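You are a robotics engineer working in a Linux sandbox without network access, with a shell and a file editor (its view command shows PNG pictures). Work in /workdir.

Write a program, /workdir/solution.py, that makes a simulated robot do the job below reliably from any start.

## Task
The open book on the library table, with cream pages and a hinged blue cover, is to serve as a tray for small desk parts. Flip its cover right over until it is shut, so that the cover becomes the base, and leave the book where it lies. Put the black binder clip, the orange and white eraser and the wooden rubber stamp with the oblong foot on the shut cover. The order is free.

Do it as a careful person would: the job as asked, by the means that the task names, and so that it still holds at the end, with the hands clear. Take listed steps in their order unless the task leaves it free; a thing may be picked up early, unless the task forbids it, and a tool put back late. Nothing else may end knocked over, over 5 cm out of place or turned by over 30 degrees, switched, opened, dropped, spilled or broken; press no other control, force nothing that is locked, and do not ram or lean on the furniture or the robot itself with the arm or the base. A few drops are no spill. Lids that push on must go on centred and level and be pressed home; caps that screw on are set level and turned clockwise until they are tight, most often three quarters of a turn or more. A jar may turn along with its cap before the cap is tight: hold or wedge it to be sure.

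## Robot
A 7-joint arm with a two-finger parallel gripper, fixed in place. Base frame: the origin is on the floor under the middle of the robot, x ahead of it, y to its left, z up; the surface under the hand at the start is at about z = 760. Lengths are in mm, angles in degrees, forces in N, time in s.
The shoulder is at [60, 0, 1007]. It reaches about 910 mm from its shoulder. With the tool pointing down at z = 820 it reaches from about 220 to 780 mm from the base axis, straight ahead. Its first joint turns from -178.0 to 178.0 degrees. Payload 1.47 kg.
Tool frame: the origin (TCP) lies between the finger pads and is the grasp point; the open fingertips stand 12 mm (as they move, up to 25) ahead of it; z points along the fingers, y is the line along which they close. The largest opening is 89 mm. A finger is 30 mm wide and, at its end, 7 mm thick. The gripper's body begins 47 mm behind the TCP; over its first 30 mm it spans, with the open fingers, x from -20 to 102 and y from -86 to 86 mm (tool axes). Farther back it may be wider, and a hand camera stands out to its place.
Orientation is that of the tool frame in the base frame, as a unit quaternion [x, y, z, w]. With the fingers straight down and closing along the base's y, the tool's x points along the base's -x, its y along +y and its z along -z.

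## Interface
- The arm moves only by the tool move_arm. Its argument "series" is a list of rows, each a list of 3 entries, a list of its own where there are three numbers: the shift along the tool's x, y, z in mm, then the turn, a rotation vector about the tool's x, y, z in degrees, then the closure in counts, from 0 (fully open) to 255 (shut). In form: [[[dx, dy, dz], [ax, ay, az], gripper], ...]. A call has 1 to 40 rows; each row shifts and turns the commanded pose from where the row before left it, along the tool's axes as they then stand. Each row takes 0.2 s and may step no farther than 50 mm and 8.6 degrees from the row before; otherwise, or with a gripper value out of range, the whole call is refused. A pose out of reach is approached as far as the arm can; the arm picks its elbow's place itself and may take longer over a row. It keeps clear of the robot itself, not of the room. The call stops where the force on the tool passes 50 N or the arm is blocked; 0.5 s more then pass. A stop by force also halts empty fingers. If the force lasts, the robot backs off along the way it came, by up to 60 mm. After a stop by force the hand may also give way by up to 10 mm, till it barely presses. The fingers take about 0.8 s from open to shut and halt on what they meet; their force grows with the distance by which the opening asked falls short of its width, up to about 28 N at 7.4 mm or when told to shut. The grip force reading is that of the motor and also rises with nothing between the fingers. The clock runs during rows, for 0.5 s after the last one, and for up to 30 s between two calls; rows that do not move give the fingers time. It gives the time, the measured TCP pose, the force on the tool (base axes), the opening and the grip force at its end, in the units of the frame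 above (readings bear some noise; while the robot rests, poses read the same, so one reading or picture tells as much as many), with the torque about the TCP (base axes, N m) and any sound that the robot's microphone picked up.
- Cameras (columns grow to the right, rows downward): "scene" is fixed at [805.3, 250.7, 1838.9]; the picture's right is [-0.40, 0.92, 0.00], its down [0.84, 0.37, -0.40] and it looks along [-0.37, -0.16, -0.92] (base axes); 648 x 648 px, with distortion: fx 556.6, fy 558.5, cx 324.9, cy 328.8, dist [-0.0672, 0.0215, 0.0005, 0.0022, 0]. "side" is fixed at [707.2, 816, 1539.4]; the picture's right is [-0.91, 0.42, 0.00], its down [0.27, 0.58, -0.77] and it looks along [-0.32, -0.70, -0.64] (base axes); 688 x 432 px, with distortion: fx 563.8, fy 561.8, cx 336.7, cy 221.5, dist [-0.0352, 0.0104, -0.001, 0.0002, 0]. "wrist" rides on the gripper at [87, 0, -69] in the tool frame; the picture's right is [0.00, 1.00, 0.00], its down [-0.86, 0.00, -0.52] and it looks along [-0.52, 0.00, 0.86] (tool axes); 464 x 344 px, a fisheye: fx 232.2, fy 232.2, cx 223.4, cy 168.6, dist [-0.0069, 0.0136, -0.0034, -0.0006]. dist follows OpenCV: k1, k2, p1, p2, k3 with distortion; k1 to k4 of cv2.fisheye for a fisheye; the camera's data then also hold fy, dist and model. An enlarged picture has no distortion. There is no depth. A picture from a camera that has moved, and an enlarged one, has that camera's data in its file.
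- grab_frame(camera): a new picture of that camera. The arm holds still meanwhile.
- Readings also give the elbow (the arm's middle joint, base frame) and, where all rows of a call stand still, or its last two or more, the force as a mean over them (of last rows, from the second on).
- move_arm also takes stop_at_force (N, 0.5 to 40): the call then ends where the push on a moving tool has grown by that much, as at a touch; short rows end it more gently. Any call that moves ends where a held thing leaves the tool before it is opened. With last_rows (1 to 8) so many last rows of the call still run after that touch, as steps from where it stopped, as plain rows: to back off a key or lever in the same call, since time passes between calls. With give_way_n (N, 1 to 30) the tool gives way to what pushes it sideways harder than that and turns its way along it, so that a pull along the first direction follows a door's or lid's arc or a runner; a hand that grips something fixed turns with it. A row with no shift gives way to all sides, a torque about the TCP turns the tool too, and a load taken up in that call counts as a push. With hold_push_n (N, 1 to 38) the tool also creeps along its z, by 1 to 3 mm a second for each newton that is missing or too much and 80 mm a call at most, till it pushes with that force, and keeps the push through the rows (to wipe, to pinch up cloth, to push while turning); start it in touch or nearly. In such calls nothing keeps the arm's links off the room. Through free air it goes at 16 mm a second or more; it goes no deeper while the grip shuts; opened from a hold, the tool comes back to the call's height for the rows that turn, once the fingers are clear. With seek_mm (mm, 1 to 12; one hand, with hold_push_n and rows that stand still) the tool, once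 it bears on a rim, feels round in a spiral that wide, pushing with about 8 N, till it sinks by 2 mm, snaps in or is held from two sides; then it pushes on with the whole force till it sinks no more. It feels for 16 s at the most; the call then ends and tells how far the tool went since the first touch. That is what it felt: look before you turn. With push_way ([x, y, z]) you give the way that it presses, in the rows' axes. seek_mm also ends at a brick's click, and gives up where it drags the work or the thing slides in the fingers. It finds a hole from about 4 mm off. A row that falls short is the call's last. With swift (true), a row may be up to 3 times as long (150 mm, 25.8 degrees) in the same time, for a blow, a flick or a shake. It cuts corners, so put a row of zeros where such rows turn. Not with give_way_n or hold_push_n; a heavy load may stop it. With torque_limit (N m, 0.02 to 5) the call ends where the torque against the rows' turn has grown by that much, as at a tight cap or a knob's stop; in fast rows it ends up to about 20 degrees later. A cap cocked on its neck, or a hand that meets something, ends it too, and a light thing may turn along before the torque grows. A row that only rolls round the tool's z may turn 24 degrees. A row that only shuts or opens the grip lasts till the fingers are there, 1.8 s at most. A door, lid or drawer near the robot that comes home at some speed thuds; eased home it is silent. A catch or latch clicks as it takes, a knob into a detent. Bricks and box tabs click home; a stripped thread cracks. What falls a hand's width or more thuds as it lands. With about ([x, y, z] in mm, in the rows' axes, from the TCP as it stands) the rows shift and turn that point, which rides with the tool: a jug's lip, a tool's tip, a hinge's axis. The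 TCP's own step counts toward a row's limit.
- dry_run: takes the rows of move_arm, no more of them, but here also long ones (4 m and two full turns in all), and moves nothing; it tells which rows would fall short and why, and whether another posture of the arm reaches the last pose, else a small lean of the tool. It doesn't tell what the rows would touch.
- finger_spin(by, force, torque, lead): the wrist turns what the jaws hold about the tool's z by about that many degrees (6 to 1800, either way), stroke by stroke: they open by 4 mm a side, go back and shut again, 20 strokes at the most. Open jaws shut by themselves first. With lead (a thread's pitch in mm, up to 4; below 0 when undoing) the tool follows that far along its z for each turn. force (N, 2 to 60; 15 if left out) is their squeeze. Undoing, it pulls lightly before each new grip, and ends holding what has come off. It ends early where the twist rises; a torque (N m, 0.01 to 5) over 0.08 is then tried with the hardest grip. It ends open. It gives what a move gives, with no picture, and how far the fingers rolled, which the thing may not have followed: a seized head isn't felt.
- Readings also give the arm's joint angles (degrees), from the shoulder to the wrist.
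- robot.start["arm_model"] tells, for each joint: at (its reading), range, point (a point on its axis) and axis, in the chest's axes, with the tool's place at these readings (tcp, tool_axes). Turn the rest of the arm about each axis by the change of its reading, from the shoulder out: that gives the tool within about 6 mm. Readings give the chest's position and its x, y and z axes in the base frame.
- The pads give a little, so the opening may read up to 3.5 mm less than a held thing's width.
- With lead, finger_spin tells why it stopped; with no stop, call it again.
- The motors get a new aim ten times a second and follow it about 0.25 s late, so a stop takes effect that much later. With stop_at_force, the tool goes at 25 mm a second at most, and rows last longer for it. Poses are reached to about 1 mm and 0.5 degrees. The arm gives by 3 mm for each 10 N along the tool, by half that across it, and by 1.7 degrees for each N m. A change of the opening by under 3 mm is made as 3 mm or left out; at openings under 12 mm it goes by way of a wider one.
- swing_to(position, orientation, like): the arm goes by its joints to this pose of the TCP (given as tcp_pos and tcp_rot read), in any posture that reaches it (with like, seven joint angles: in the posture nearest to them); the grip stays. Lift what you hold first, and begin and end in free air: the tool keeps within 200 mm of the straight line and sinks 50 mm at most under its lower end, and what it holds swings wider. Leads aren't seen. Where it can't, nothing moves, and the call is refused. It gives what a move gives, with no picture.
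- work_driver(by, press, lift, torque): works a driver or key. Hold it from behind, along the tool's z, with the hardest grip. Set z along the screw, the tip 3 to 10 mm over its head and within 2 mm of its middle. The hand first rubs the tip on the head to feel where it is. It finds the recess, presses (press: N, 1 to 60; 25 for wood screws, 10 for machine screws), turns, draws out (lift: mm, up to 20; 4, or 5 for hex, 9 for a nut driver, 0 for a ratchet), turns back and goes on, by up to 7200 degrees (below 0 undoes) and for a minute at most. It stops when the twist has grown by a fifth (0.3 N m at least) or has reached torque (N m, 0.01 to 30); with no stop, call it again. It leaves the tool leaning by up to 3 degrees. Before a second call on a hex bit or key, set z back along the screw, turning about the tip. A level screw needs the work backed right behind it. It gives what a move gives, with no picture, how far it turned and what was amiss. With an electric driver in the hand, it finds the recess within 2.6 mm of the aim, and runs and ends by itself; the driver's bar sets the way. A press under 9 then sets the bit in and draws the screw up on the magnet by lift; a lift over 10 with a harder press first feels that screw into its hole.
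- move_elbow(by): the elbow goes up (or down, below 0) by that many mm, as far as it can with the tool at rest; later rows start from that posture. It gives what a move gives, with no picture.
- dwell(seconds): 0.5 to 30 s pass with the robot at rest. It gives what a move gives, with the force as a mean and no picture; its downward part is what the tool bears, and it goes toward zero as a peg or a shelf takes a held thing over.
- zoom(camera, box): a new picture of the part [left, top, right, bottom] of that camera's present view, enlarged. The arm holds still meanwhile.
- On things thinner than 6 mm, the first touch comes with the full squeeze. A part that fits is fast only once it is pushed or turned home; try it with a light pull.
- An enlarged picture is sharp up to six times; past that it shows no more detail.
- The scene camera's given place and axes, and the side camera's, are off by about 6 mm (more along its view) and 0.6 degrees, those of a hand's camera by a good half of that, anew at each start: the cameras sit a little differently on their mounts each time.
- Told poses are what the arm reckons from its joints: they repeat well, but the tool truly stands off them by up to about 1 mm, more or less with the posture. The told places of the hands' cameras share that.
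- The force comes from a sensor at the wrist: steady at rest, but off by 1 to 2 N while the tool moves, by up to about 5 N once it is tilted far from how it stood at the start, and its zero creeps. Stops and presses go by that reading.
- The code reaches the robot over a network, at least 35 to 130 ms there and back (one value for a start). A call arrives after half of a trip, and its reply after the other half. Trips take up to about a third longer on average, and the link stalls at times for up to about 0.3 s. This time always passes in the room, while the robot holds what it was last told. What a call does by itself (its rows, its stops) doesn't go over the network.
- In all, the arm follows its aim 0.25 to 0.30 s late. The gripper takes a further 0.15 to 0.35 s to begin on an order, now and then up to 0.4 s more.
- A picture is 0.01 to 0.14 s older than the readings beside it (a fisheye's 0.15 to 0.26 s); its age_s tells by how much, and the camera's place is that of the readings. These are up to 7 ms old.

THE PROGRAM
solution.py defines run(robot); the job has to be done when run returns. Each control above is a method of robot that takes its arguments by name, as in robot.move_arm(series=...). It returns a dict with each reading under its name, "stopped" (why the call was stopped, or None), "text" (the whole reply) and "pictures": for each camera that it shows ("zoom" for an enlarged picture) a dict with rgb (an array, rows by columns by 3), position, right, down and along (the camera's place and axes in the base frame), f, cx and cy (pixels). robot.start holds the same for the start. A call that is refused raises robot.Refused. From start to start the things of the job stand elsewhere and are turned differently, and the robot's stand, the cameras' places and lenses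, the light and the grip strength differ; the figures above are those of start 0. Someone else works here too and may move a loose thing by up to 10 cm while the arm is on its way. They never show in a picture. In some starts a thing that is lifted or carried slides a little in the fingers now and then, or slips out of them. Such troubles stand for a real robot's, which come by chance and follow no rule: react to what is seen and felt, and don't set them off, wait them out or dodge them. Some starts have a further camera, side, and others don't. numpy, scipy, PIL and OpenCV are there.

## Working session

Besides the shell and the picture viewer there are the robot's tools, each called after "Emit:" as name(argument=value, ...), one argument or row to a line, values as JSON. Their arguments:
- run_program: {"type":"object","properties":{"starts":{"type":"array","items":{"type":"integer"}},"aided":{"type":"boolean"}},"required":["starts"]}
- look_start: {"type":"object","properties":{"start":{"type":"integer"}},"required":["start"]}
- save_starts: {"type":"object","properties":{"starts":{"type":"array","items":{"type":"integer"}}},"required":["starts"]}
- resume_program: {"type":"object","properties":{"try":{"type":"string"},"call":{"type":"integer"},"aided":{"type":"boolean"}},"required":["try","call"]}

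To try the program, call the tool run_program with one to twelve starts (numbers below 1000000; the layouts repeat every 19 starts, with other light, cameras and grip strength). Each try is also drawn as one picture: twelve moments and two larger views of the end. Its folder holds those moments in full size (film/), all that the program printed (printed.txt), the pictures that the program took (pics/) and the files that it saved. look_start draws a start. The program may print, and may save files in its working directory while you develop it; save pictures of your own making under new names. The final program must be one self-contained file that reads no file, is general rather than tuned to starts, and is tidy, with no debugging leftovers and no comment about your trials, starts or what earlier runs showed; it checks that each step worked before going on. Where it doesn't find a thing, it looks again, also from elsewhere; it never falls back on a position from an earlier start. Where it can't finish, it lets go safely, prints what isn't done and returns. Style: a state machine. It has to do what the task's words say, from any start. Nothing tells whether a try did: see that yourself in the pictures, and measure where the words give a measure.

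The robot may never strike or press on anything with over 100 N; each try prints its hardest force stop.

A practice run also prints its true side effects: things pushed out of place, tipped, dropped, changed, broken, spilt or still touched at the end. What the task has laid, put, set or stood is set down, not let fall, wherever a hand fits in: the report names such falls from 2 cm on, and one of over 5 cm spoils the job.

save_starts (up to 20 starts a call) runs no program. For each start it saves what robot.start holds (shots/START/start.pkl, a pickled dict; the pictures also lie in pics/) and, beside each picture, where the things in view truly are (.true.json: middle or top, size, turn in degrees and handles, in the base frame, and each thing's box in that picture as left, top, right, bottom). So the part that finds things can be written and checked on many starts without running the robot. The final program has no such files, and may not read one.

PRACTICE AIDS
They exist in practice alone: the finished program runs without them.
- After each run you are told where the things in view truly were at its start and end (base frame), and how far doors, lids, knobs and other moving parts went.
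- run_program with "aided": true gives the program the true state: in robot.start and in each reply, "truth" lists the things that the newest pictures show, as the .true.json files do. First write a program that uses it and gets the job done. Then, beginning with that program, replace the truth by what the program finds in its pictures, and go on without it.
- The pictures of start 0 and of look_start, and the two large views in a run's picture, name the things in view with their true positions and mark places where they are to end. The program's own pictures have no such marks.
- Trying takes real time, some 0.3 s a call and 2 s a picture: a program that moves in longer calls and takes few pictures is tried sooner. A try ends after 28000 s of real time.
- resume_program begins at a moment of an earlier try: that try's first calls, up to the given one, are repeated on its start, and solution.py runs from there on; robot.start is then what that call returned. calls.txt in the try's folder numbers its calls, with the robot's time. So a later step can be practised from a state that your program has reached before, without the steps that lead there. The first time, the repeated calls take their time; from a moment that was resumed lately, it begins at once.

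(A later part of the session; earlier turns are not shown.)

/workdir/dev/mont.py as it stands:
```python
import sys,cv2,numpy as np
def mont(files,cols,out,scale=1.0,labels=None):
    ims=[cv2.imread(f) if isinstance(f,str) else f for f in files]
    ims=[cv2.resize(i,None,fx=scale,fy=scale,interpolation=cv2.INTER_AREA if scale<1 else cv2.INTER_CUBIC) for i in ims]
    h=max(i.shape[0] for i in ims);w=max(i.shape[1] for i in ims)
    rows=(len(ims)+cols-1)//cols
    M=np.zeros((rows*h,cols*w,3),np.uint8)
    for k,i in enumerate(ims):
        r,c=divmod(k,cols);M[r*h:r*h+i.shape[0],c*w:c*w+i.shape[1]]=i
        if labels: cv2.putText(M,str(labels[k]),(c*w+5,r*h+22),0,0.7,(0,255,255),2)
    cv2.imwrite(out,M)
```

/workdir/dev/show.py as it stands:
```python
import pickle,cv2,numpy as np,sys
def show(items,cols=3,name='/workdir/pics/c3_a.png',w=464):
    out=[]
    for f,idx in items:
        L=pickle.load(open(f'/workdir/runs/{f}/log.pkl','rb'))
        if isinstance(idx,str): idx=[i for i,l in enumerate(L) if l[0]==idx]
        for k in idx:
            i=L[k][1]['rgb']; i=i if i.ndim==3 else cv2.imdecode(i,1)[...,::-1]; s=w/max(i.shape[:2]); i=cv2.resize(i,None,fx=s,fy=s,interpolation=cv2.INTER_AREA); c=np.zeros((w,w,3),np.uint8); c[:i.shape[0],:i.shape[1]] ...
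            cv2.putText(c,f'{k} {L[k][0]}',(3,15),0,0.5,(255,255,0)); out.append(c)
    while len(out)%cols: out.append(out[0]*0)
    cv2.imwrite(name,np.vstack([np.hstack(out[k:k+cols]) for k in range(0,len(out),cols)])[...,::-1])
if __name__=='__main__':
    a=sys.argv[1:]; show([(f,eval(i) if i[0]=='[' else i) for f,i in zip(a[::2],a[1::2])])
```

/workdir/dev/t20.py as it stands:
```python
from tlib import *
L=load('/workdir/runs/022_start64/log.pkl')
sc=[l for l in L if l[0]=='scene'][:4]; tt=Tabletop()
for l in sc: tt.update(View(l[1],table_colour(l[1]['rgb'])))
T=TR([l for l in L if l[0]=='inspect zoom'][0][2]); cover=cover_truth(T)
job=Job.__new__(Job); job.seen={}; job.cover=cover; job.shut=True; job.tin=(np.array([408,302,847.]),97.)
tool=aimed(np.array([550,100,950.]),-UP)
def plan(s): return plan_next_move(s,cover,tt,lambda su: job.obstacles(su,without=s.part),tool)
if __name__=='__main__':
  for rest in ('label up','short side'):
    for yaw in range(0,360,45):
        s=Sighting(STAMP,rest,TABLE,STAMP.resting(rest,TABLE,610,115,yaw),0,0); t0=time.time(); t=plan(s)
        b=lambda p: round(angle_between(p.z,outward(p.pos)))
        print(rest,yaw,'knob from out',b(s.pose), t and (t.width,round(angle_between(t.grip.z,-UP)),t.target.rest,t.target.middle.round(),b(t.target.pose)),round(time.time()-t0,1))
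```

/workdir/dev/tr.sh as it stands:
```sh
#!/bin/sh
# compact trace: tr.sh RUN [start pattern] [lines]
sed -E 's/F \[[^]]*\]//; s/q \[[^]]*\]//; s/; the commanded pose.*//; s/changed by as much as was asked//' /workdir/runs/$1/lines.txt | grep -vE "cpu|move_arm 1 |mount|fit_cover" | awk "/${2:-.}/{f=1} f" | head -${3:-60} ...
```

View /workdir/runs/024_start65/film.png

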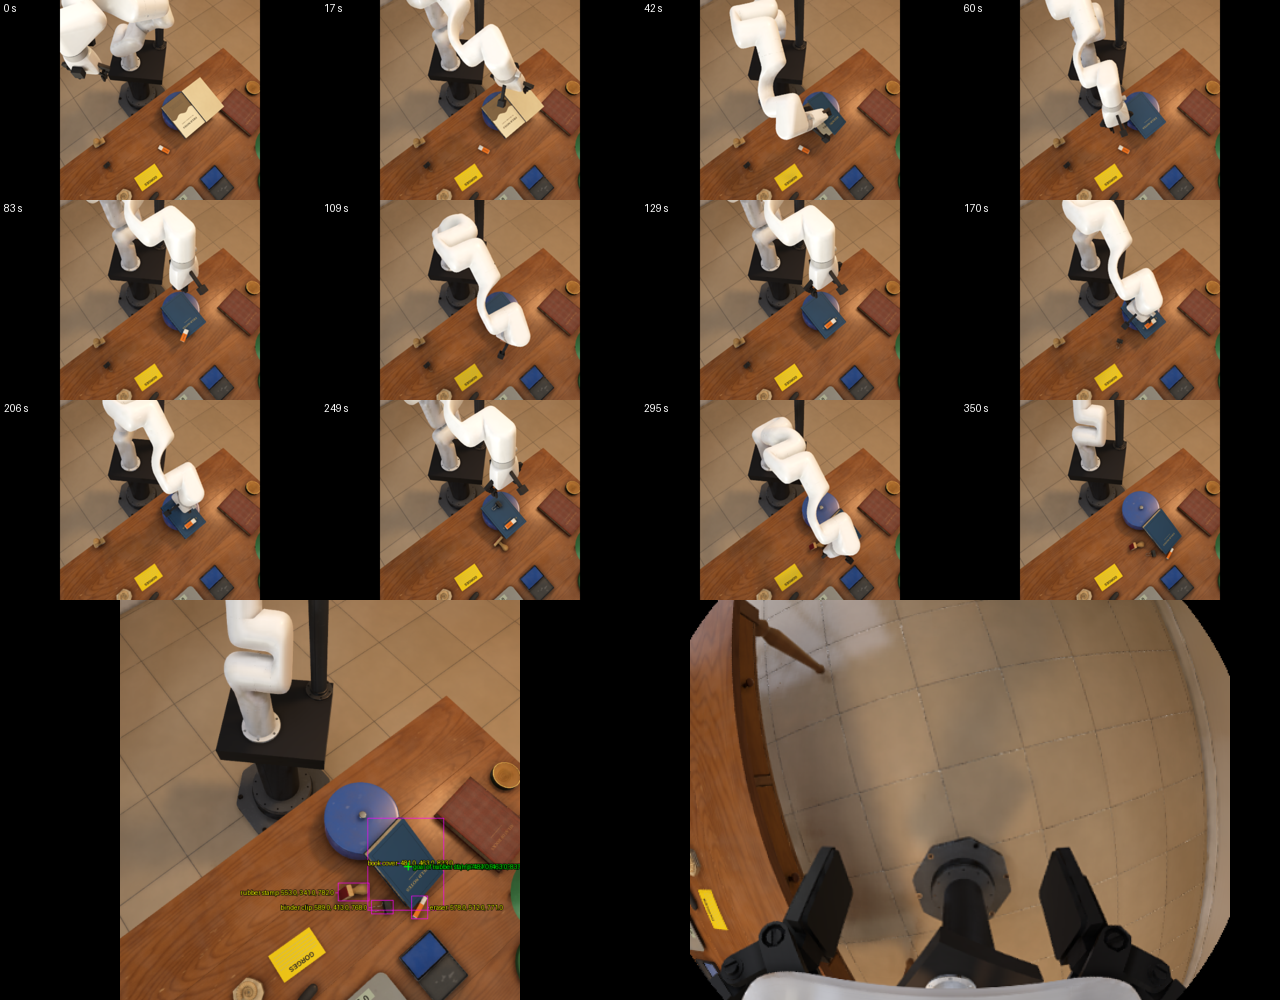

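```bash
cd /workdir && grep -E "call (16[0-9]|17[0-6]) m" runs/024_start65/lines.txt | cut -c1-170; ls runs/024_start65/film; python dev/show.py 024_start65 "[69,70,71,72,73,74]"
```

```text
   call 160 move_arm 2 258.6 [569.1, 390.6, 876.2] F [-0.1, 0.0, 0.5] w 58.9 q [43, 49, -8, 58, 4, 82, -18]  
   call 161 move_arm 18 262.9 [559.5, 378.1, 787.5] F [-0.2, 0.1, 0.4] w 58.9 q [44, 51, -10, 70, 5, 69, -19]  
   call 163 move_arm 1 265.1 [560.0, 377.8, 787.9] F [-0.2, 0.2, 0.9] w 31.2 q [44, 51, -10, 70, 5, 69, -19]  
   call 164 move_arm 26 271.3 [574.6, 262.7, 813.6] F [-0.4, 0.0, 2.1] w 30.4 q [45, 36, -25, 97, 29, 57, 56]  
   call 165 move_arm 27 272.5 [574.0, 261.9, 812.3] F [0.0, -0.4, 0.4] w 30.4 q [45, 36, -25, 97, 29, 57, 56] stopped in row 3: the force on the tool changed by as much a
   call 166 move_arm 26 273.8 [574.3, 262.3, 811.6] F [-0.1, -0.3, 0.5] w 30.4 q [45, 36, -25, 97, 29, 57, 56] stopped in row 3: the force on the tool changed by as much 
   call 167 move_arm 24 279.6 [563.1, 379.2, 831.3] F [2.9, 0.5, 2.7] w 30.7 q [44, 48, -10, 67, 5, 74, -19]  
   call 168 move_arm 39 281.7 [563.6, 379.5, 824.1] F [1.4, 0.1, 2.1] w 30.7 q [44, 49, -10, 67, 5, 74, -19] stopped in row 7: the force on the tool changed by as much as
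   call 169 move_arm 34 283.1 [563.1, 378.9, 823.2] F [1.2, 0.5, 2.1] w 30.7 q [44, 49, -10, 67, 5, 74, -19] stopped in row 4: the force on the tool changed by as much as
   call 170 move_arm 6 285.2 [562.1, 379.8, 828.8] F [1.7, -0.3, 3.4] w 30.7 q [44, 48, -9, 68, 4, 74, -18]  
   call 171 move_arm 37 287.6 [562.6, 378.8, 818.0] F [2.2, 0.0, 0.5] w 30.7 q [44, 49, -9, 68, 4, 72, -18] stopped in row 9: the force on the tool changed by as much as 
   call 172 move_arm 30 289.6 [560.7, 378.7, 808.9] F [1.6, 0.4, 0.5] w 30.7 q [44, 49, -9, 69, 4, 71, -18] stopped in row 7: the force on the tool changed by as much as 
   call 173 move_arm 24 290.7 [560.7, 378.7, 808.8] F [1.7, 0.2, 0.7] w 30.7 q [44, 49, -9, 69, 4, 71, -18] stopped in row 2: the force on the tool changed by as much as 
   call 174 move_arm 17 291.8 [560.8, 378.9, 808.6] F [1.9, 0.6, 0.1] w 30.7 q [44, 49, -9, 69, 4, 71, -18] stopped in row 2: the force on the tool changed by as much as 
   call 175 move_arm 1 293.3 [561.3, 378.6, 809.6] F [3.6, -0.2, 0.6] w 46.4 q [44, 49, -9, 69, 3, 71, -18]  
   call 176 move_arm 4 294.8 [565.3, 387.8, 862.6] F [0.0, 0.0, 0.1] w 47.2 q [43, 49, -8, 61, 3, 80, -17]  
00_0s.png
01_17s.png
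02_42s.png
03_60s.png
04_83s.png
05_109s.png
06_129s.png
07_170s.png
08_206s.png
09_249s.png
10_295s.png
11_350s.png
```

View /workdir/pics/c3_a.png

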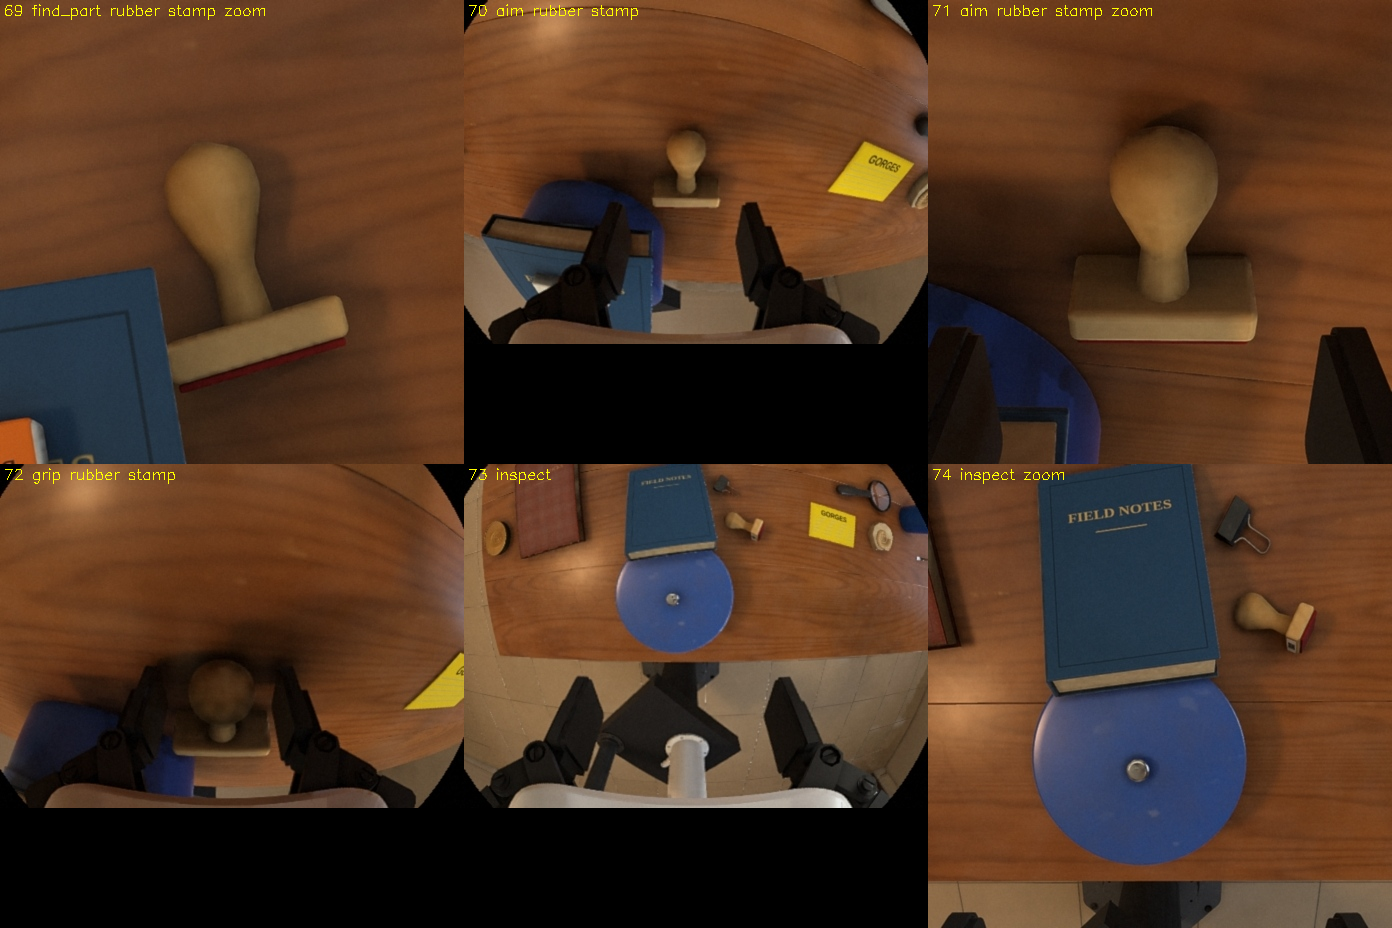

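```bash
cd /workdir && dev/tr.sh 024_start61 "drop eraser" 140 | grep -E "plan|fit eraser|drop" | cut -c1-170; echo; dev/tr.sh 024_start64 "drop eraser" 260 | grep -E "plan|fit eraser|drop" | cut -c1-170 | head -50
```

```text
   drop eraser row 27/33 at [538.0, 330.0, 886.0] yaw 146 -> [672.0, -48.0, 766.0] yaw -97.0 tilt 0
   fit eraser upright q0.37 [436.2, 99.2, 912.5] [('uprigh', 352), ('left s', 268), ('bare e', 221)] ('err', [-235.8, 147.2, 146.5], 'tilt', 0)
   fit eraser left side q0.40 [539.1, 306.8, 874.3] [('left s', 3), ('sleeve', 0), ('bare e', -111)] ('err', [-132.9, 354.8, 108.3], 'tilt', 0)
   fit eraser upright q0.94 [560.6, 302.9, 766.0] [('uprigh', 1545), ('left s', 920), ('sleeve', 353)] ('err', [-111.4, 350.9, 0.0], 'tilt', 0)
   fit eraser upright q0.90 [559.8, 303.5, 766.0] [('uprigh', 1625), ('left s', 1458), ('bare e', 365)] ('err', [-112.2, 351.5, 0.0], 'tilt', 0)
   plan w 62 89.0 tilt 15 roll 65 83 over -101 -> face down [540.0, 170.0, 6.0]
   plan w 62 89.0 tilt 15 roll 66 83 over -103 -> face down [540.0, 170.0, 6.0]
   fit eraser upright q0.94 [540.3, 167.8, 766.0] [('uprigh', 1616), ('left s', 894), ('sleeve', 376)] ('err', [-0.7, -1.2, 0.0], 'tilt', 180)
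   fit eraser upright q0.90 [541.7, 168.4, 766.0] [('uprigh', 1621), ('left s', 1322), ('sleeve', 206)] ('err', [0.7, -0.6, 0.0], 'tilt', 180)
   plan w 62 89.0 tilt 5 roll -75 -94 over -209 -> left side [540.3, 167.8, 12.4]
   plan w 62 89.0 tilt 5 roll -75 -94 over -207 -> left side [541.7, 168.4, 12.4]
   fit eraser upright q0.94 [540.6, 167.7, 766.0] [('uprigh', 1621), ('left s', 907), ('sleeve', 375)] ('err', [-1.4, 0.7, -8.0], 'tilt', 126)
   fit eraser upright q0.90 [541.7, 167.3, 766.0] [('uprigh', 1659), ('left s', 1342), ('sleeve', 222)] ('err', [-0.3, 0.3, -8.0], 'tilt', 126)
   plan w 62 89.0 tilt 5 roll -76 -94 over -208 -> left side [540.6, 167.7, 12.4]
   plan w 62 89.0 tilt 5 roll -76 -94 over -207 -> left side [541.7, 167.3, 12.4]
   fit eraser upright q0.94 [541.5, 173.8, 766.0] [('uprigh', 1601), ('left s', 925), ('sleeve', 368)] ('err', [-0.5, -0.2, 0.0], 'tilt', 180)
   fit eraser upright q0.90 [542.5, 173.4, 766.0] [('uprigh', 1653), ('left s', 1339), ('sleeve', 212)] ('err', [0.5, -0.6, 0.0], 'tilt', 180)
   plan w 62 89.0 tilt 5 roll -73 -93 over -207 -> left side [541.5, 173.8, 12.4]
   plan w 62 89.0 tilt 5 roll -74 -93 over -205 -> left side [542.5, 173.4, 12.4]
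   fit eraser upright q0.94 [542.1, 179.1, 766.0] [('uprigh', 1618), ('left s', 918), ('sleeve', 368)] ('err', [-0.9, 0.1, 0.0], 'tilt', 180)
   fit eraser upright q0.90 [543.6, 179.0, 766.0] [('uprigh', 1615), ('left s', 1332), ('sleeve', 196)] ('err', [0.6, 0.0, 0.0], 'tilt', 180)
   plan w 62 89.0 tilt 5 roll -70 -93 over -205 -> left side [542.1, 179.1, 12.4]
   plan w 62 89.0 tilt 5 roll -72 -93 over -203 -> left side [543.6, 179.0, 12.4]
   fit eraser upright q0.94 [542.5, 186.0, 766.0] [('uprigh', 1612), ('left s', 937), ('sleeve', 371)] ('err', [-1.5, 0.0, 0.0], 'tilt', 180)
   fit eraser upright q0.92 [544.2, 185.3, 766.0] [('uprigh', 1657), ('left s', 1199), ('sleeve', 348)] ('err', [0.2, -0.7, 0.0], 'tilt', 180)
   plan w 62 89.0 tilt 12 roll -75 -93 over -183 -> left side [542.5, 186.0, 12.4]
   plan w 62 89.0 tilt 12 roll -76 -93 over -180 -> left side [544.2, 185.3, 12.4]
   fit eraser upright q0.94 [544.8, 193.5, 766.0] [('uprigh', 1621), ('left s', 958), ('sleeve', 365)] ('err', [-0.2, -0.5, 0.0], 'tilt', 180)
   fit eraser upright q0.90 [545.1, 193.2, 766.0] [('uprigh', 1625), ('left s', 1290), ('sleeve', 251)] ('err', [0.1, -0.8, 0.0], 'tilt', 180)
   plan w 62 89.0 tilt 8 roll -67 -92 over -174 -> left side [544.8, 193.5, 12.4]
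   plan w 62 89.0 tilt 8 roll -67 -92 over -174 -> left side [545.1, 193.2, 12.4]
   fit eraser upright q0.94 [545.7, 198.7, 766.0] [('uprigh', 1608), ('left s', 936), ('sleeve', 364)] ('err', [-0.3, -0.3, 0.0], 'tilt', 180)
   fit eraser upright q0.92 [546.8, 198.3, 766.0] [('uprigh', 1660), ('left s', 1212), ('sleeve', 338)] ('err', [0.8, -0.7, 0.0], 'tilt', 180)

   drop eraser row 14/20 at [550.0, 297.0, 889.0] yaw 125 -> [583.0, 241.0, 771.0] yaw 94.0 tilt 90
   fit eraser left side q0.46 [558.8, 260.3, 878.7] [('left s', 146), ('bare e', -48), ('uprigh', -54)] ('err', [-24.2, 19.3, 107.7], 'tilt', 90)
   fit eraser upright q0.00 [224.0, 294.6, 937.3] [('uprigh', 0), ('left s', 0), ('sleeve', 0)] ('err', [-359.0, 53.6, 166.3], 'tilt', 90)
   fit eraser left side q0.94 [584.6, 240.8, 771.0] [('left s', 914), ('uprigh', 480), ('bare e', 267)] ('err', [1.6, -0.2, 0.0], 'tilt', 90)
   fit eraser left side q0.92 [583.4, 240.5, 771.0] [('left s', 1608), ('uprigh', 1547), ('bare e', 166)] ('err', [0.4, -0.5, 0.0], 'tilt', 90)
   plan w 62 89.0 tilt 15 roll 20 -84 over -71 -> upright [584.6, 240.8, 11.3]
   plan w 62 89.0 tilt 20 roll 19 -82 over -50 -> upright [583.4, 240.5, 11.3]
   fit eraser upright q0.95 [583.5, 230.0, 766.0] [('uprigh', 1628), ('left s', 902), ('sleeve', 371)] ('err', [0.5, -10.0, -12.0], 'tilt', 144)
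   fit eraser upright q0.92 [583.5, 229.8, 766.0] [('uprigh', 1690), ('left s', 1255), ('sleeve', 349)] ('err', [0.5, -10.2, -12.0], 'tilt', 144)
   plan w 62 89.0 tilt 12 roll -73 -99 over -130 -> left side [583.5, 230.0, 12.4]
   plan w 62 89.0 tilt 12 roll -74 -99 over -128 -> left side [583.5, 229.8, 12.4]
   fit eraser upright q0.96 [582.1, 239.0, 766.0] [('uprigh', 1647), ('left s', 913), ('sleeve', 372)] ('err', [1.1, -0.0, 0.0], 'tilt', 180)
   fit eraser upright q0.93 [582.8, 238.7, 766.0] [('uprigh', 1677), ('left s', 1236), ('sleeve', 404)] ('err', [1.8, -0.3, 0.0], 'tilt', 180)
   plan w 62 89.0 tilt 16 roll -85 -99 over -89 -> left side [582.1, 239.0, 12.4]
   plan w 62 89.0 tilt 16 roll -85 -99 over -89 -> left side [582.8, 238.7, 12.4]
   fit eraser upright q0.94 [547.9, 235.2, 766.0] [('uprigh', 1609), ('left s', 901), ('sleeve', 407)] ('err', [-0.1, 0.2, 0.0], 'tilt', 180)
   fit eraser upright q0.92 [549.2, 235.2, 766.0] [('uprigh', 1650), ('left s', 1232), ('sleeve', 383)] ('err', [1.2, 0.2, 0.0], 'tilt', 180)
   plan w 62 89.0 tilt 16 roll -83 -99 over -124 -> left side [547.9, 235.2, 12.4]
   plan w 62 89.0 tilt 16 roll -83 -99 over -123 -> left side [549.2, 235.2, 12.4]
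   fit eraser upright q0.94 [513.2, 231.7, 766.0] [('uprigh', 1586), ('left s', 909), ('sleeve', 403)] ('err', [-1.8, -0.3, 0.0], 'tilt', 180)
   fit eraser upright q0.94 [492.2, 152.9, 766.0] [('uprigh', 1664), ('left s', 1156), ('sleeve', 332)] ('err', [0.2, -0.1, 0.0], 'tilt', 180)
   fit eraser upright q0.93 [492.2, 152.6, 766.0] [('uprigh', 1710), ('left s', 1247), ('sleeve', 359)] ('err', [0.2, -0.4, 0.0], 'tilt', 180)
   plan w 62 89.0 tilt 12 roll -53 -93 over -261 -> left side [590.0, 180.0, 12.4]
   fit eraser upright q0.92 [492.2, 153.0, 766.0] [('uprigh', 1497), ('left s', 824), ('bare e', 756)] ('err', [0.2, -0.0, 0.0], 'tilt', 180)
   plan w 22 50 tilt 5 roll 42 83 over -236 -> upright [-0.0, -56.0, 6.0]
   plan w 22 50 tilt 5 roll 42 83 over -236 -> upright [-0.0, -56.0, 6.0]
   fit eraser upright q0.91 [492.7, 358.1, 876.2] [('uprigh', 1577), ('left s', 1256), ('sleeve', 329)] ('err', [1.7, 1.1, -1.8], 'tilt', 168)
   fit eraser upright q0.89 [492.5, 358.8, 875.1] [('uprigh', 1502), ('left s', 1139), ('sleeve', 495)] ('err', [1.5, 1.8, -2.9], 'tilt', 168)
   fit eraser upright q0.87 [491.6, 357.9, 878.2] [('uprigh', 1383), ('left s', 1000), ('bare e', 425)] ('err', [0.6, 0.9, 0.2], 'tilt', 168)
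   fit eraser upright q0.95 [493.1, 357.6, 880.3] [('uprigh', 1596), ('left s', 975), ('sleeve', 370)] ('err', [2.1, 0.6, 2.3], 'tilt', 168)
   fit eraser upright q0.91 [491.6, 357.6, 880.7] [('uprigh', 1569), ('left s', 1165), ('sleeve', 322)] ('err', [0.6, 0.6, 2.7], 'tilt', 168)
   fit eraser upright q0.90 [492.3, 357.4, 880.5] [('uprigh', 1594), ('left s', 1460), ('bare e', 333)] ('err', [1.3, 0.4, 2.5], 'tilt', 168)
   plan w 62 89.0 tilt 12 roll -7 -91 over -85 -> left side [590.0, 200.0, 12.4]
   plan w 62 89.0 tilt 12 roll -4 -91 over -84 -> left side [590.0, 200.0, 12.4]
   fit eraser upright q0.95 [590.8, 208.2, 766.0] [('uprigh', 1638), ('left s', 943), ('sleeve', 373)] ('err', [0.8, 7.2, -8.0], 'tilt', 127)
   fit eraser upright q0.90 [590.7, 207.9, 766.0] [('uprigh', 1663), ('left s', 1448), ('bare e', 274)] ('err', [0.7, 6.9, -8.0], 'tilt', 127)
   plan w 62 89.0 tilt 0 roll -67 -90 over -141 -> left side [590.8, 208.2, 12.4]
   plan w 62 89.0 tilt 0 roll -69 -90 over -142 -> left side [590.7, 207.9, 12.4]
   fit eraser upright q0.95 [593.8, 215.9, 766.0] [('uprigh', 1649), ('left s', 963), ('sleeve', 366)] ('err', [2.8, 9.9, -10.0], 'tilt', 126)
   fit eraser upright q0.89 [593.9, 215.5, 766.0] [('uprigh', 1654), ('left s', 1445), ('bare e', 272)] ('err', [2.9, 9.5, -10.0], 'tilt', 126)
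   plan w 62 89.0 tilt 0 roll -65 -90 over -136 -> left side [593.8, 215.9, 12.4]
   plan w 62 89.0 tilt 0 roll -67 -90 over -136 -> left side [593.9, 215.5, 12.4]
   fit eraser upright q0.95 [593.8, 217.5, 766.0] [('uprigh', 1631), ('left s', 914), ('sleeve', 372)] ('err', [0.8, 0.5, 0.0], 'tilt', 180)
   fit eraser upright q0.91 [594.1, 217.0, 766.0] [('uprigh', 1680), ('left s', 1376), ('sleeve', 202)] ('err', [1.1, -0.0, 0.0], 'tilt', 180)
   plan w 62 89.0 tilt 5 roll -71 -100 over -142 -> left side [593.8, 217.5, 12.4]
   plan w 62 89.0 tilt 5 roll -73 -100 over -142 -> left side [594.1, 217.0, 12.4]
   fit eraser upright q0.95 [593.7, 221.9, 766.0] [('uprigh', 1630), ('left s', 918), ('sleeve', 371)] ('err', [0.7, -0.1, 0.0], 'tilt', 180)
   fit eraser upright q0.95 [593.5, 222.8, 766.0] [('uprigh', 1740), ('left s', 1190), ('sleeve', 391)] ('err', [0.5, 0.8, 0.0], 'tilt', 180)
   plan w 62 89.0 tilt 15 roll 99 64 over -127 -> left side [593.7, 221.9, 12.4]
   plan w 62 89.0 tilt 16 roll 99 64 over -100 -> left side [593.5, 222.8, 12.4]
```

```bash
cd /workdir && dev/tr.sh 024_start62 "drop rubber" 60 | cut -c1-180
```

```text
   drop rubber row 17/23 at [558.0, 314.0, 897.0] yaw 142 -> [769.0, 324.0, 782.0] yaw -160.0 tilt 108
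>> recover rubber stamp call 109 pic 48
   call 110 move_arm 4 176.8 [555.9, 341.3, 1011.5]  w 0.0   
>> inspect call 110 pic 48
   call 111 move_arm 4 178.3 [555.4, 341.7, 1109.5]  w 0.0   
   call 112 swing_to 0 180.3 [470.8, 284.3, 1109.5]  w 0.0   
   call 113 move_arm 3 181.6 [418.9, 287.4, 1132.3]  w 0.0   
   fit binder clip upright q0.80 [471.6, 265.3, 890.1] [('uprigh', 568), ('back', 559), ('left s', 340)] ('err', [1.6, -1.7, -0.9], 'tilt', 12)
   fit eraser upright q0.91 [491.8, 354.8, 876.0] [('uprigh', 1572), ('left s', 1243), ('sleeve', 336)] ('err', [0.8, -0.2, -2.0], 'tilt', 12)
   call 117 move_arm 5 185.7 [484.8, 205.0, 1112.0]  w 88.9   
   fit binder clip upright q0.90 [469.3, 266.4, 888.7] [('uprigh', 958), ('back', 590), ('left s', 482)] ('err', [-0.7, -0.6, -2.3], 'tilt', 12)
   fit eraser upright q0.88 [491.4, 355.4, 875.2] [('uprigh', 1467), ('left s', 1138), ('sleeve', 509)] ('err', [0.4, 0.4, -2.8], 'tilt', 12)
>> find_part rubber stamp call 120 pic 53
   call 121 move_arm 9 189.5 [698.1, 290.4, 1005.5]  w 88.9   
   fit rubber stamp short side q0.92 [769.0, 323.9, 782.6] [('short ', 2302), ('uprigh', 1376), ('label ', 1051)] ('err', [0.0, -0.1, 0.6], 'tilt', 108)
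>> aim rubber stamp call 123 pic 55
   call 125 move_arm 5 193.4 [751.1, 317.4, 871.2]  w 58.7   
   fit rubber stamp short side q0.92 [769.0, 323.8, 782.6] [('short ', 2107), ('label ', 1545), ('uprigh', 1166)] ('err', [-0.0, -0.2, 0.6], 'tilt', 108)
   plan w 31 59 tilt 25 roll 6 -100 over -10 -> short side [620.0, 280.0, 22.6]
>> aim rubber stamp call 127 pic 57
   plan w 31 59 tilt 25 roll 6 -100 over -10 -> short side [620.0, 280.0, 22.6]
>> grip rubber stamp call 128 pic 57
   call 129 move_arm 19 199.8 [785.1, 328.9, 792.4]  w 58.7  stopped in row 19: the force on the tool 
>> carry rubber stamp call 131 pic 58
   call 132 move_arm 22 206.5 [609.9, 296.2, 813.9]  w 30.4   
>> set_down rubber stamp call 132 pic 58
   call 133 move_arm 26 210.5 [610.6, 295.8, 793.8]  w 30.4  stopped in row 17: the force on the tool 
   call 135 move_arm 4 213.2 [621.5, 275.9, 843.6]  w 47.3   
>> find_part rubber stamp call 135 pic 58
   call 136 move_arm 22 218.3 [552.9, 246.2, 1007.4]  w 47.3   
   fit rubber stamp short side q0.92 [618.8, 280.4, 782.6] [('short ', 2228), ('uprigh', 1376), ('label ', 1098)] ('err', [-0.2, -0.6, 0.6], 'tilt', 109)
>> aim rubber stamp call 139 pic 60
   call 141 move_arm 21 227.5 [603.4, 307.7, 885.1]  w 57.6   
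   fit rubber stamp short side q0.42 [622.2, 273.4, 782.6] [('short ', 140), ('label ', 100), ('label ', 83)] ('err', [3.2, -7.6, 0.6], 'tilt', 109)
   fit rubber stamp short side q0.42 [624.3, 274.2, 782.6] [('short ', 141), ('label ', 88), ('label ', 85)] ('err', [5.3, -6.8, 0.6], 'tilt', 109)
   plan w 30 58 tilt 35 roll -84 -93 over -82 -> upright [618.8, 280.4, 44.2]
>> find_part rubber stamp call 144 pic 63
   call 145 move_arm 21 234.0 [552.2, 246.7, 1007.1]  w 57.6   
   fit rubber stamp short side q0.92 [619.0, 280.1, 782.6] [('short ', 2204), ('uprigh', 1365), ('label ', 1105)] ('err', [-0.0, -0.9, 0.6], 'tilt', 109)
>> aim rubber stamp call 148 pic 65
   call 150 move_arm 21 242.9 [603.3, 307.3, 885.4]  w 57.6   
   fit rubber stamp short side q0.41 [623.1, 273.3, 782.6] [('short ', 131), ('label ', 81), ('label ', 58)] ('err', [4.1, -7.7, 0.6], 'tilt', 109)
   fit rubber stamp short side q0.42 [623.7, 274.0, 782.6] [('short ', 145), ('label ', 92), ('label ', 86)] ('err', [4.7, -7.0, 0.6], 'tilt', 109)
   plan w 30 58 tilt 35 roll -84 -93 over -82 -> upright [619.0, 280.1, 44.2]
>> find_part rubber stamp call 153 pic 68
   call 154 move_arm 21 249.4 [552.6, 246.7, 1007.0]  w 57.6   
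   fit rubber stamp short side q0.92 [619.1, 280.8, 782.6] [('short ', 2226), ('uprigh', 1376), ('label ', 1103)] ('err', [0.1, -0.2, 0.6], 'tilt', 109)
>> aim rubber stamp call 157 pic 70
   call 159 move_arm 21 258.4 [602.7, 308.8, 884.4]  w 57.6   
   fit rubber stamp label down q0.40 [625.4, 271.5, 775.7] [('label ', 94), ('label ', 93), ('short ', 83)] ('err', [6.4, -9.5, -6.3], 'tilt', 109)
   fit rubber stamp label up q0.40 [626.7, 272.3, 775.7] [('label ', 81), ('label ', 76), ('short ', 69)] ('err', [7.7, -8.7, -6.3], 'tilt', 109)
   plan w 30 58 tilt 35 roll -84 -93 over -81 -> upright [619.1, 280.8, 44.2]
>> find_part rubber stamp call 162 pic 73
   call 163 move_arm 21 264.9 [552.7, 246.3, 1007.2]  w 57.6   
   fit rubber stamp short side q0.92 [619.1, 280.4, 782.6] [('short ', 2215), ('uprigh', 1368), ('label ', 1098)] ('err', [0.1, -0.6, 0.6], 'tilt', 109)
>> aim rubber stamp call 166 pic 75
   call 168 move_arm 21 273.8 [602.9, 308.2, 885.3]  w 57.6   
   fit rubber stamp label down q0.40 [624.6, 271.6, 775.7] [('label ', 91), ('label ', 85), ('short ', 76)] ('err', [5.6, -9.4, -6.3], 'tilt', 109)
   fit rubber stamp short side q0.42 [620.6, 280.5, 782.6] [('short ', 110), ('label ', 110), ('label ', 105)] ('err', [1.6, -0.5, 0.6], 'tilt', 109)
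   plan w 30 58 tilt 35 roll -84 -93 over -81 -> upright [619.1, 280.4, 44.2]
```

```bash
cd /workdir && cp -r src dev/src_ctx4 && grep -n "rests\[\|\.rests\b\|settles" src/*.py dev/x*.py dev/tlib.py dev/t19.py dev/t2[01].py | cut -c1-170; cat dev/t21.py; cat dev/tlib.py | head -60
```

```text
src/b_parts.py:21:    settles: float      # the tilt from which it falls into its next rest by itself
src/b_parts.py:28:        return [rest for rest in self.rests if rest not in ("face down", "right side")]
src/b_parts.py:50:        return self.touching(self.rests[rest][0], surface, x, y, yaw)
src/b_parts.py:69:    slot=56.0, settles=36.0, fussiness=1.0, symmetry=half_turn((0, 0, 6), (1, 0, 0)))
src/b_parts.py:78:    slot=-56.0, settles=40.0, fussiness=1.0, symmetry=half_turn((-25.5, 0, 8), (0.993, 0, -0.122)))
src/b_parts.py:94:    slot=0.0, settles=12.0, fussiness=4.0, symmetry=None)
src/c_see.py:262:        pose, rests = self.pose @ self.part.symmetry, self.part.rests
src/c_see.py:263:        return replace(self, pose=pose, rest=max(rests, key=lambda rest: self.surface.z @ pose.rot @ rests[rest][0]))
src/e_plan.py:276:    now, then = (np.array(part.rests[name][0], float) for name in (sighting.rest, rest))
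src/e_plan.py:279:        ups += [(tilt, turn(np.cross(then, now), tilt) @ then) for tilt in (part.settles / 2, part.settles)]
src/e_plan.py:291:    better = part.rests[rest][1]
src/e_plan.py:301:        top = part.rests[better or rest][0]
dev/x1.py:10:        choice[p] = (rests[rng.integers(len(rests))], rng.random() < ON_COVER)
dev/x1.py:15:        rest, on = choice[p]; keep = p.settles; p.settles = min(keep, 24)
dev/x1.py:17:        p.settles = keep
dev/t21.py:4:    part=(STAMP,STAMP,CLIP,ERASER)[n%4]; rest=rng.choice([r for r in part.rests if r!='upright'])
dev/t21.py:13:        g=t.target; up=g.pose.rot[2]; r=shortest_turn(g.pose.rot@np.array(part.rests[g.rest][0],float),UP)@g.pose.rot
from t20 import *
rng=np.random.default_rng(int(sys.argv[1])); res=Counter(); blocks=job.obstacles()
for n in range(int(sys.argv[2])):
    part=(STAMP,STAMP,CLIP,ERASER)[n%4]; rest=rng.choice([r for r in part.rests if r!='upright'])
    while True:
        p=np.array([rng.uniform(450,850),rng.uniform(-200,450),760]); pose=part.resting(rest,TABLE,p[0],p[1],rng.uniform(0,360))
        if tt.room[tt.cell(p)]>25 and np.linalg.norm(p[:2])<870 and clearance(pose.apply(part.body),blocks)>35: break
    s=Sighting(part,rest,TABLE,pose,0,0); chain=[rest]
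    for k in range(7):
        t=plan(s)
        if not t: chain.append('NONE'); break
        if t.target.surface is not TABLE: break
        g=t.target; up=g.pose.rot[2]; r=shortest_turn(g.pose.rot@np.array(part.rests[g.rest][0],float),UP)@g.pose.rot
        s=Sighting(part,g.rest,TABLE,part.resting(g.rest,TABLE,*g.middle[:2],0),0,0)
        m=r@s.pose.rot.T; s.pose=part.resting(g.rest,TABLE,*g.middle[:2],np.degrees(np.arctan2(m[1,0],m[0,0]))); chain.append(g.rest)
    res[part.name[:4],len(chain) if chain[-1]=='upright' else 'FAIL']+=1
    if chain[-1]!='upright' or len(chain)>4: print(part.name,p.round(),round(np.degrees(np.arctan2(pose.rot[1,0],pose.rot[0,0]))),chain)
print(sorted(res.items(),key=str))
import pickle,glob,json,sys,time
sys.path.insert(0,'/workdir/dev')
exec(''.join(open(f).read() for f in sorted(glob.glob('/workdir/src/[a-z]_*.py'))))
from mont import mont
def TR(tr): return {x['name']:x for x in tr}
def load(f):
    L=pickle.load(open(f,'rb'))
    for l in L:
        if l[1]['rgb'].ndim<3: l[1]['rgb']=cv2.imdecode(l[1]['rgb'],1)[...,::-1].copy()
    return L
def logs(pat):
    for d in sorted(glob.glob(pat)):
        ref=None
        for tag,pic,tr,o,p,R,*m in load(d):
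            if 'zoom' not in tag:
                r=table_colour(pic['rgb'])
                if r is not None: ref=r
                else: print('noref',d,tag)
            yield d.split('/')[-2],tag,(lambda pic=pic,ref=ref,o=o,p=p,R=R,tag=tag,m=m: View(pic,ref,[] if tag=='scene' else [Pose(p,R).apply(x) for x in hand_pieces(o)],*([] if tag in("scene","side") else m))),TR(tr)
def cover_truth(T):
    c=T['book cover']; P=np.array(c['pivot']); v=-unit(c['axis']); d=np.array(c['handles'][0])-P; d=unit(d-v*(d@v))
    n=np.cross(d,v); n*=np.sign(n[2]); return Pose(np.array(c['centre'],float),frame(n,d))
def overlay(view,s,size=220,rad=60):
    sil=Silhouette(view,s.part,s.middle,rad,2*rad/size)
    pix=view.project(sil.sheet.points).astype(np.float32)
    im=cv2.remap(view.picture['rgb'][...,::-1].copy(),pix,None,1)
    d=sil.draw(s.pose); im[cv2.morphologyEx(d,cv2.MORPH_GRADIENT,np.ones((2,2)))>0]=(0,255,0)
    m=(np.max(sil.maps,0)*255).astype(np.uint8); m=np.dstack([m,m,m]); m[sil.sheet.seen==0]=(90,0,0)
    return np.hstack([im,m])[:, :][::-1]
def part_truth(part,T):
    t=T.get(part.name)
    if t is None: return None
    return np.array(t['centre'],float),t['yaw']+(90 if part is CLIP else 0),t['tilt']
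def starts():
    for k in range(19):
        s=pickle.load(open(f'/workdir/shots/{k}/start.pkl','rb')); T={}
        for c in('wrist','side','scene'):
            T.update(TR(json.load(open(f'/workdir/shots/{k}/pics/000_{c}.true.json'))['things']))
        yield k,s,T
def yaw_of(s): return np.degrees(np.arctan2(s.pose.rot[1,0],s.pose.rot[0,0]))
def wrap(a,m=360): return (a+m/2)%m-m/2
def true_pose(part,T,surface=TABLE):
    c,yaw,tilt=part_truth(part,T)
    if tilt>3 or c[2]>810: return None
    return part.resting('upright',TABLE,c[0],c[1],yaw)
```

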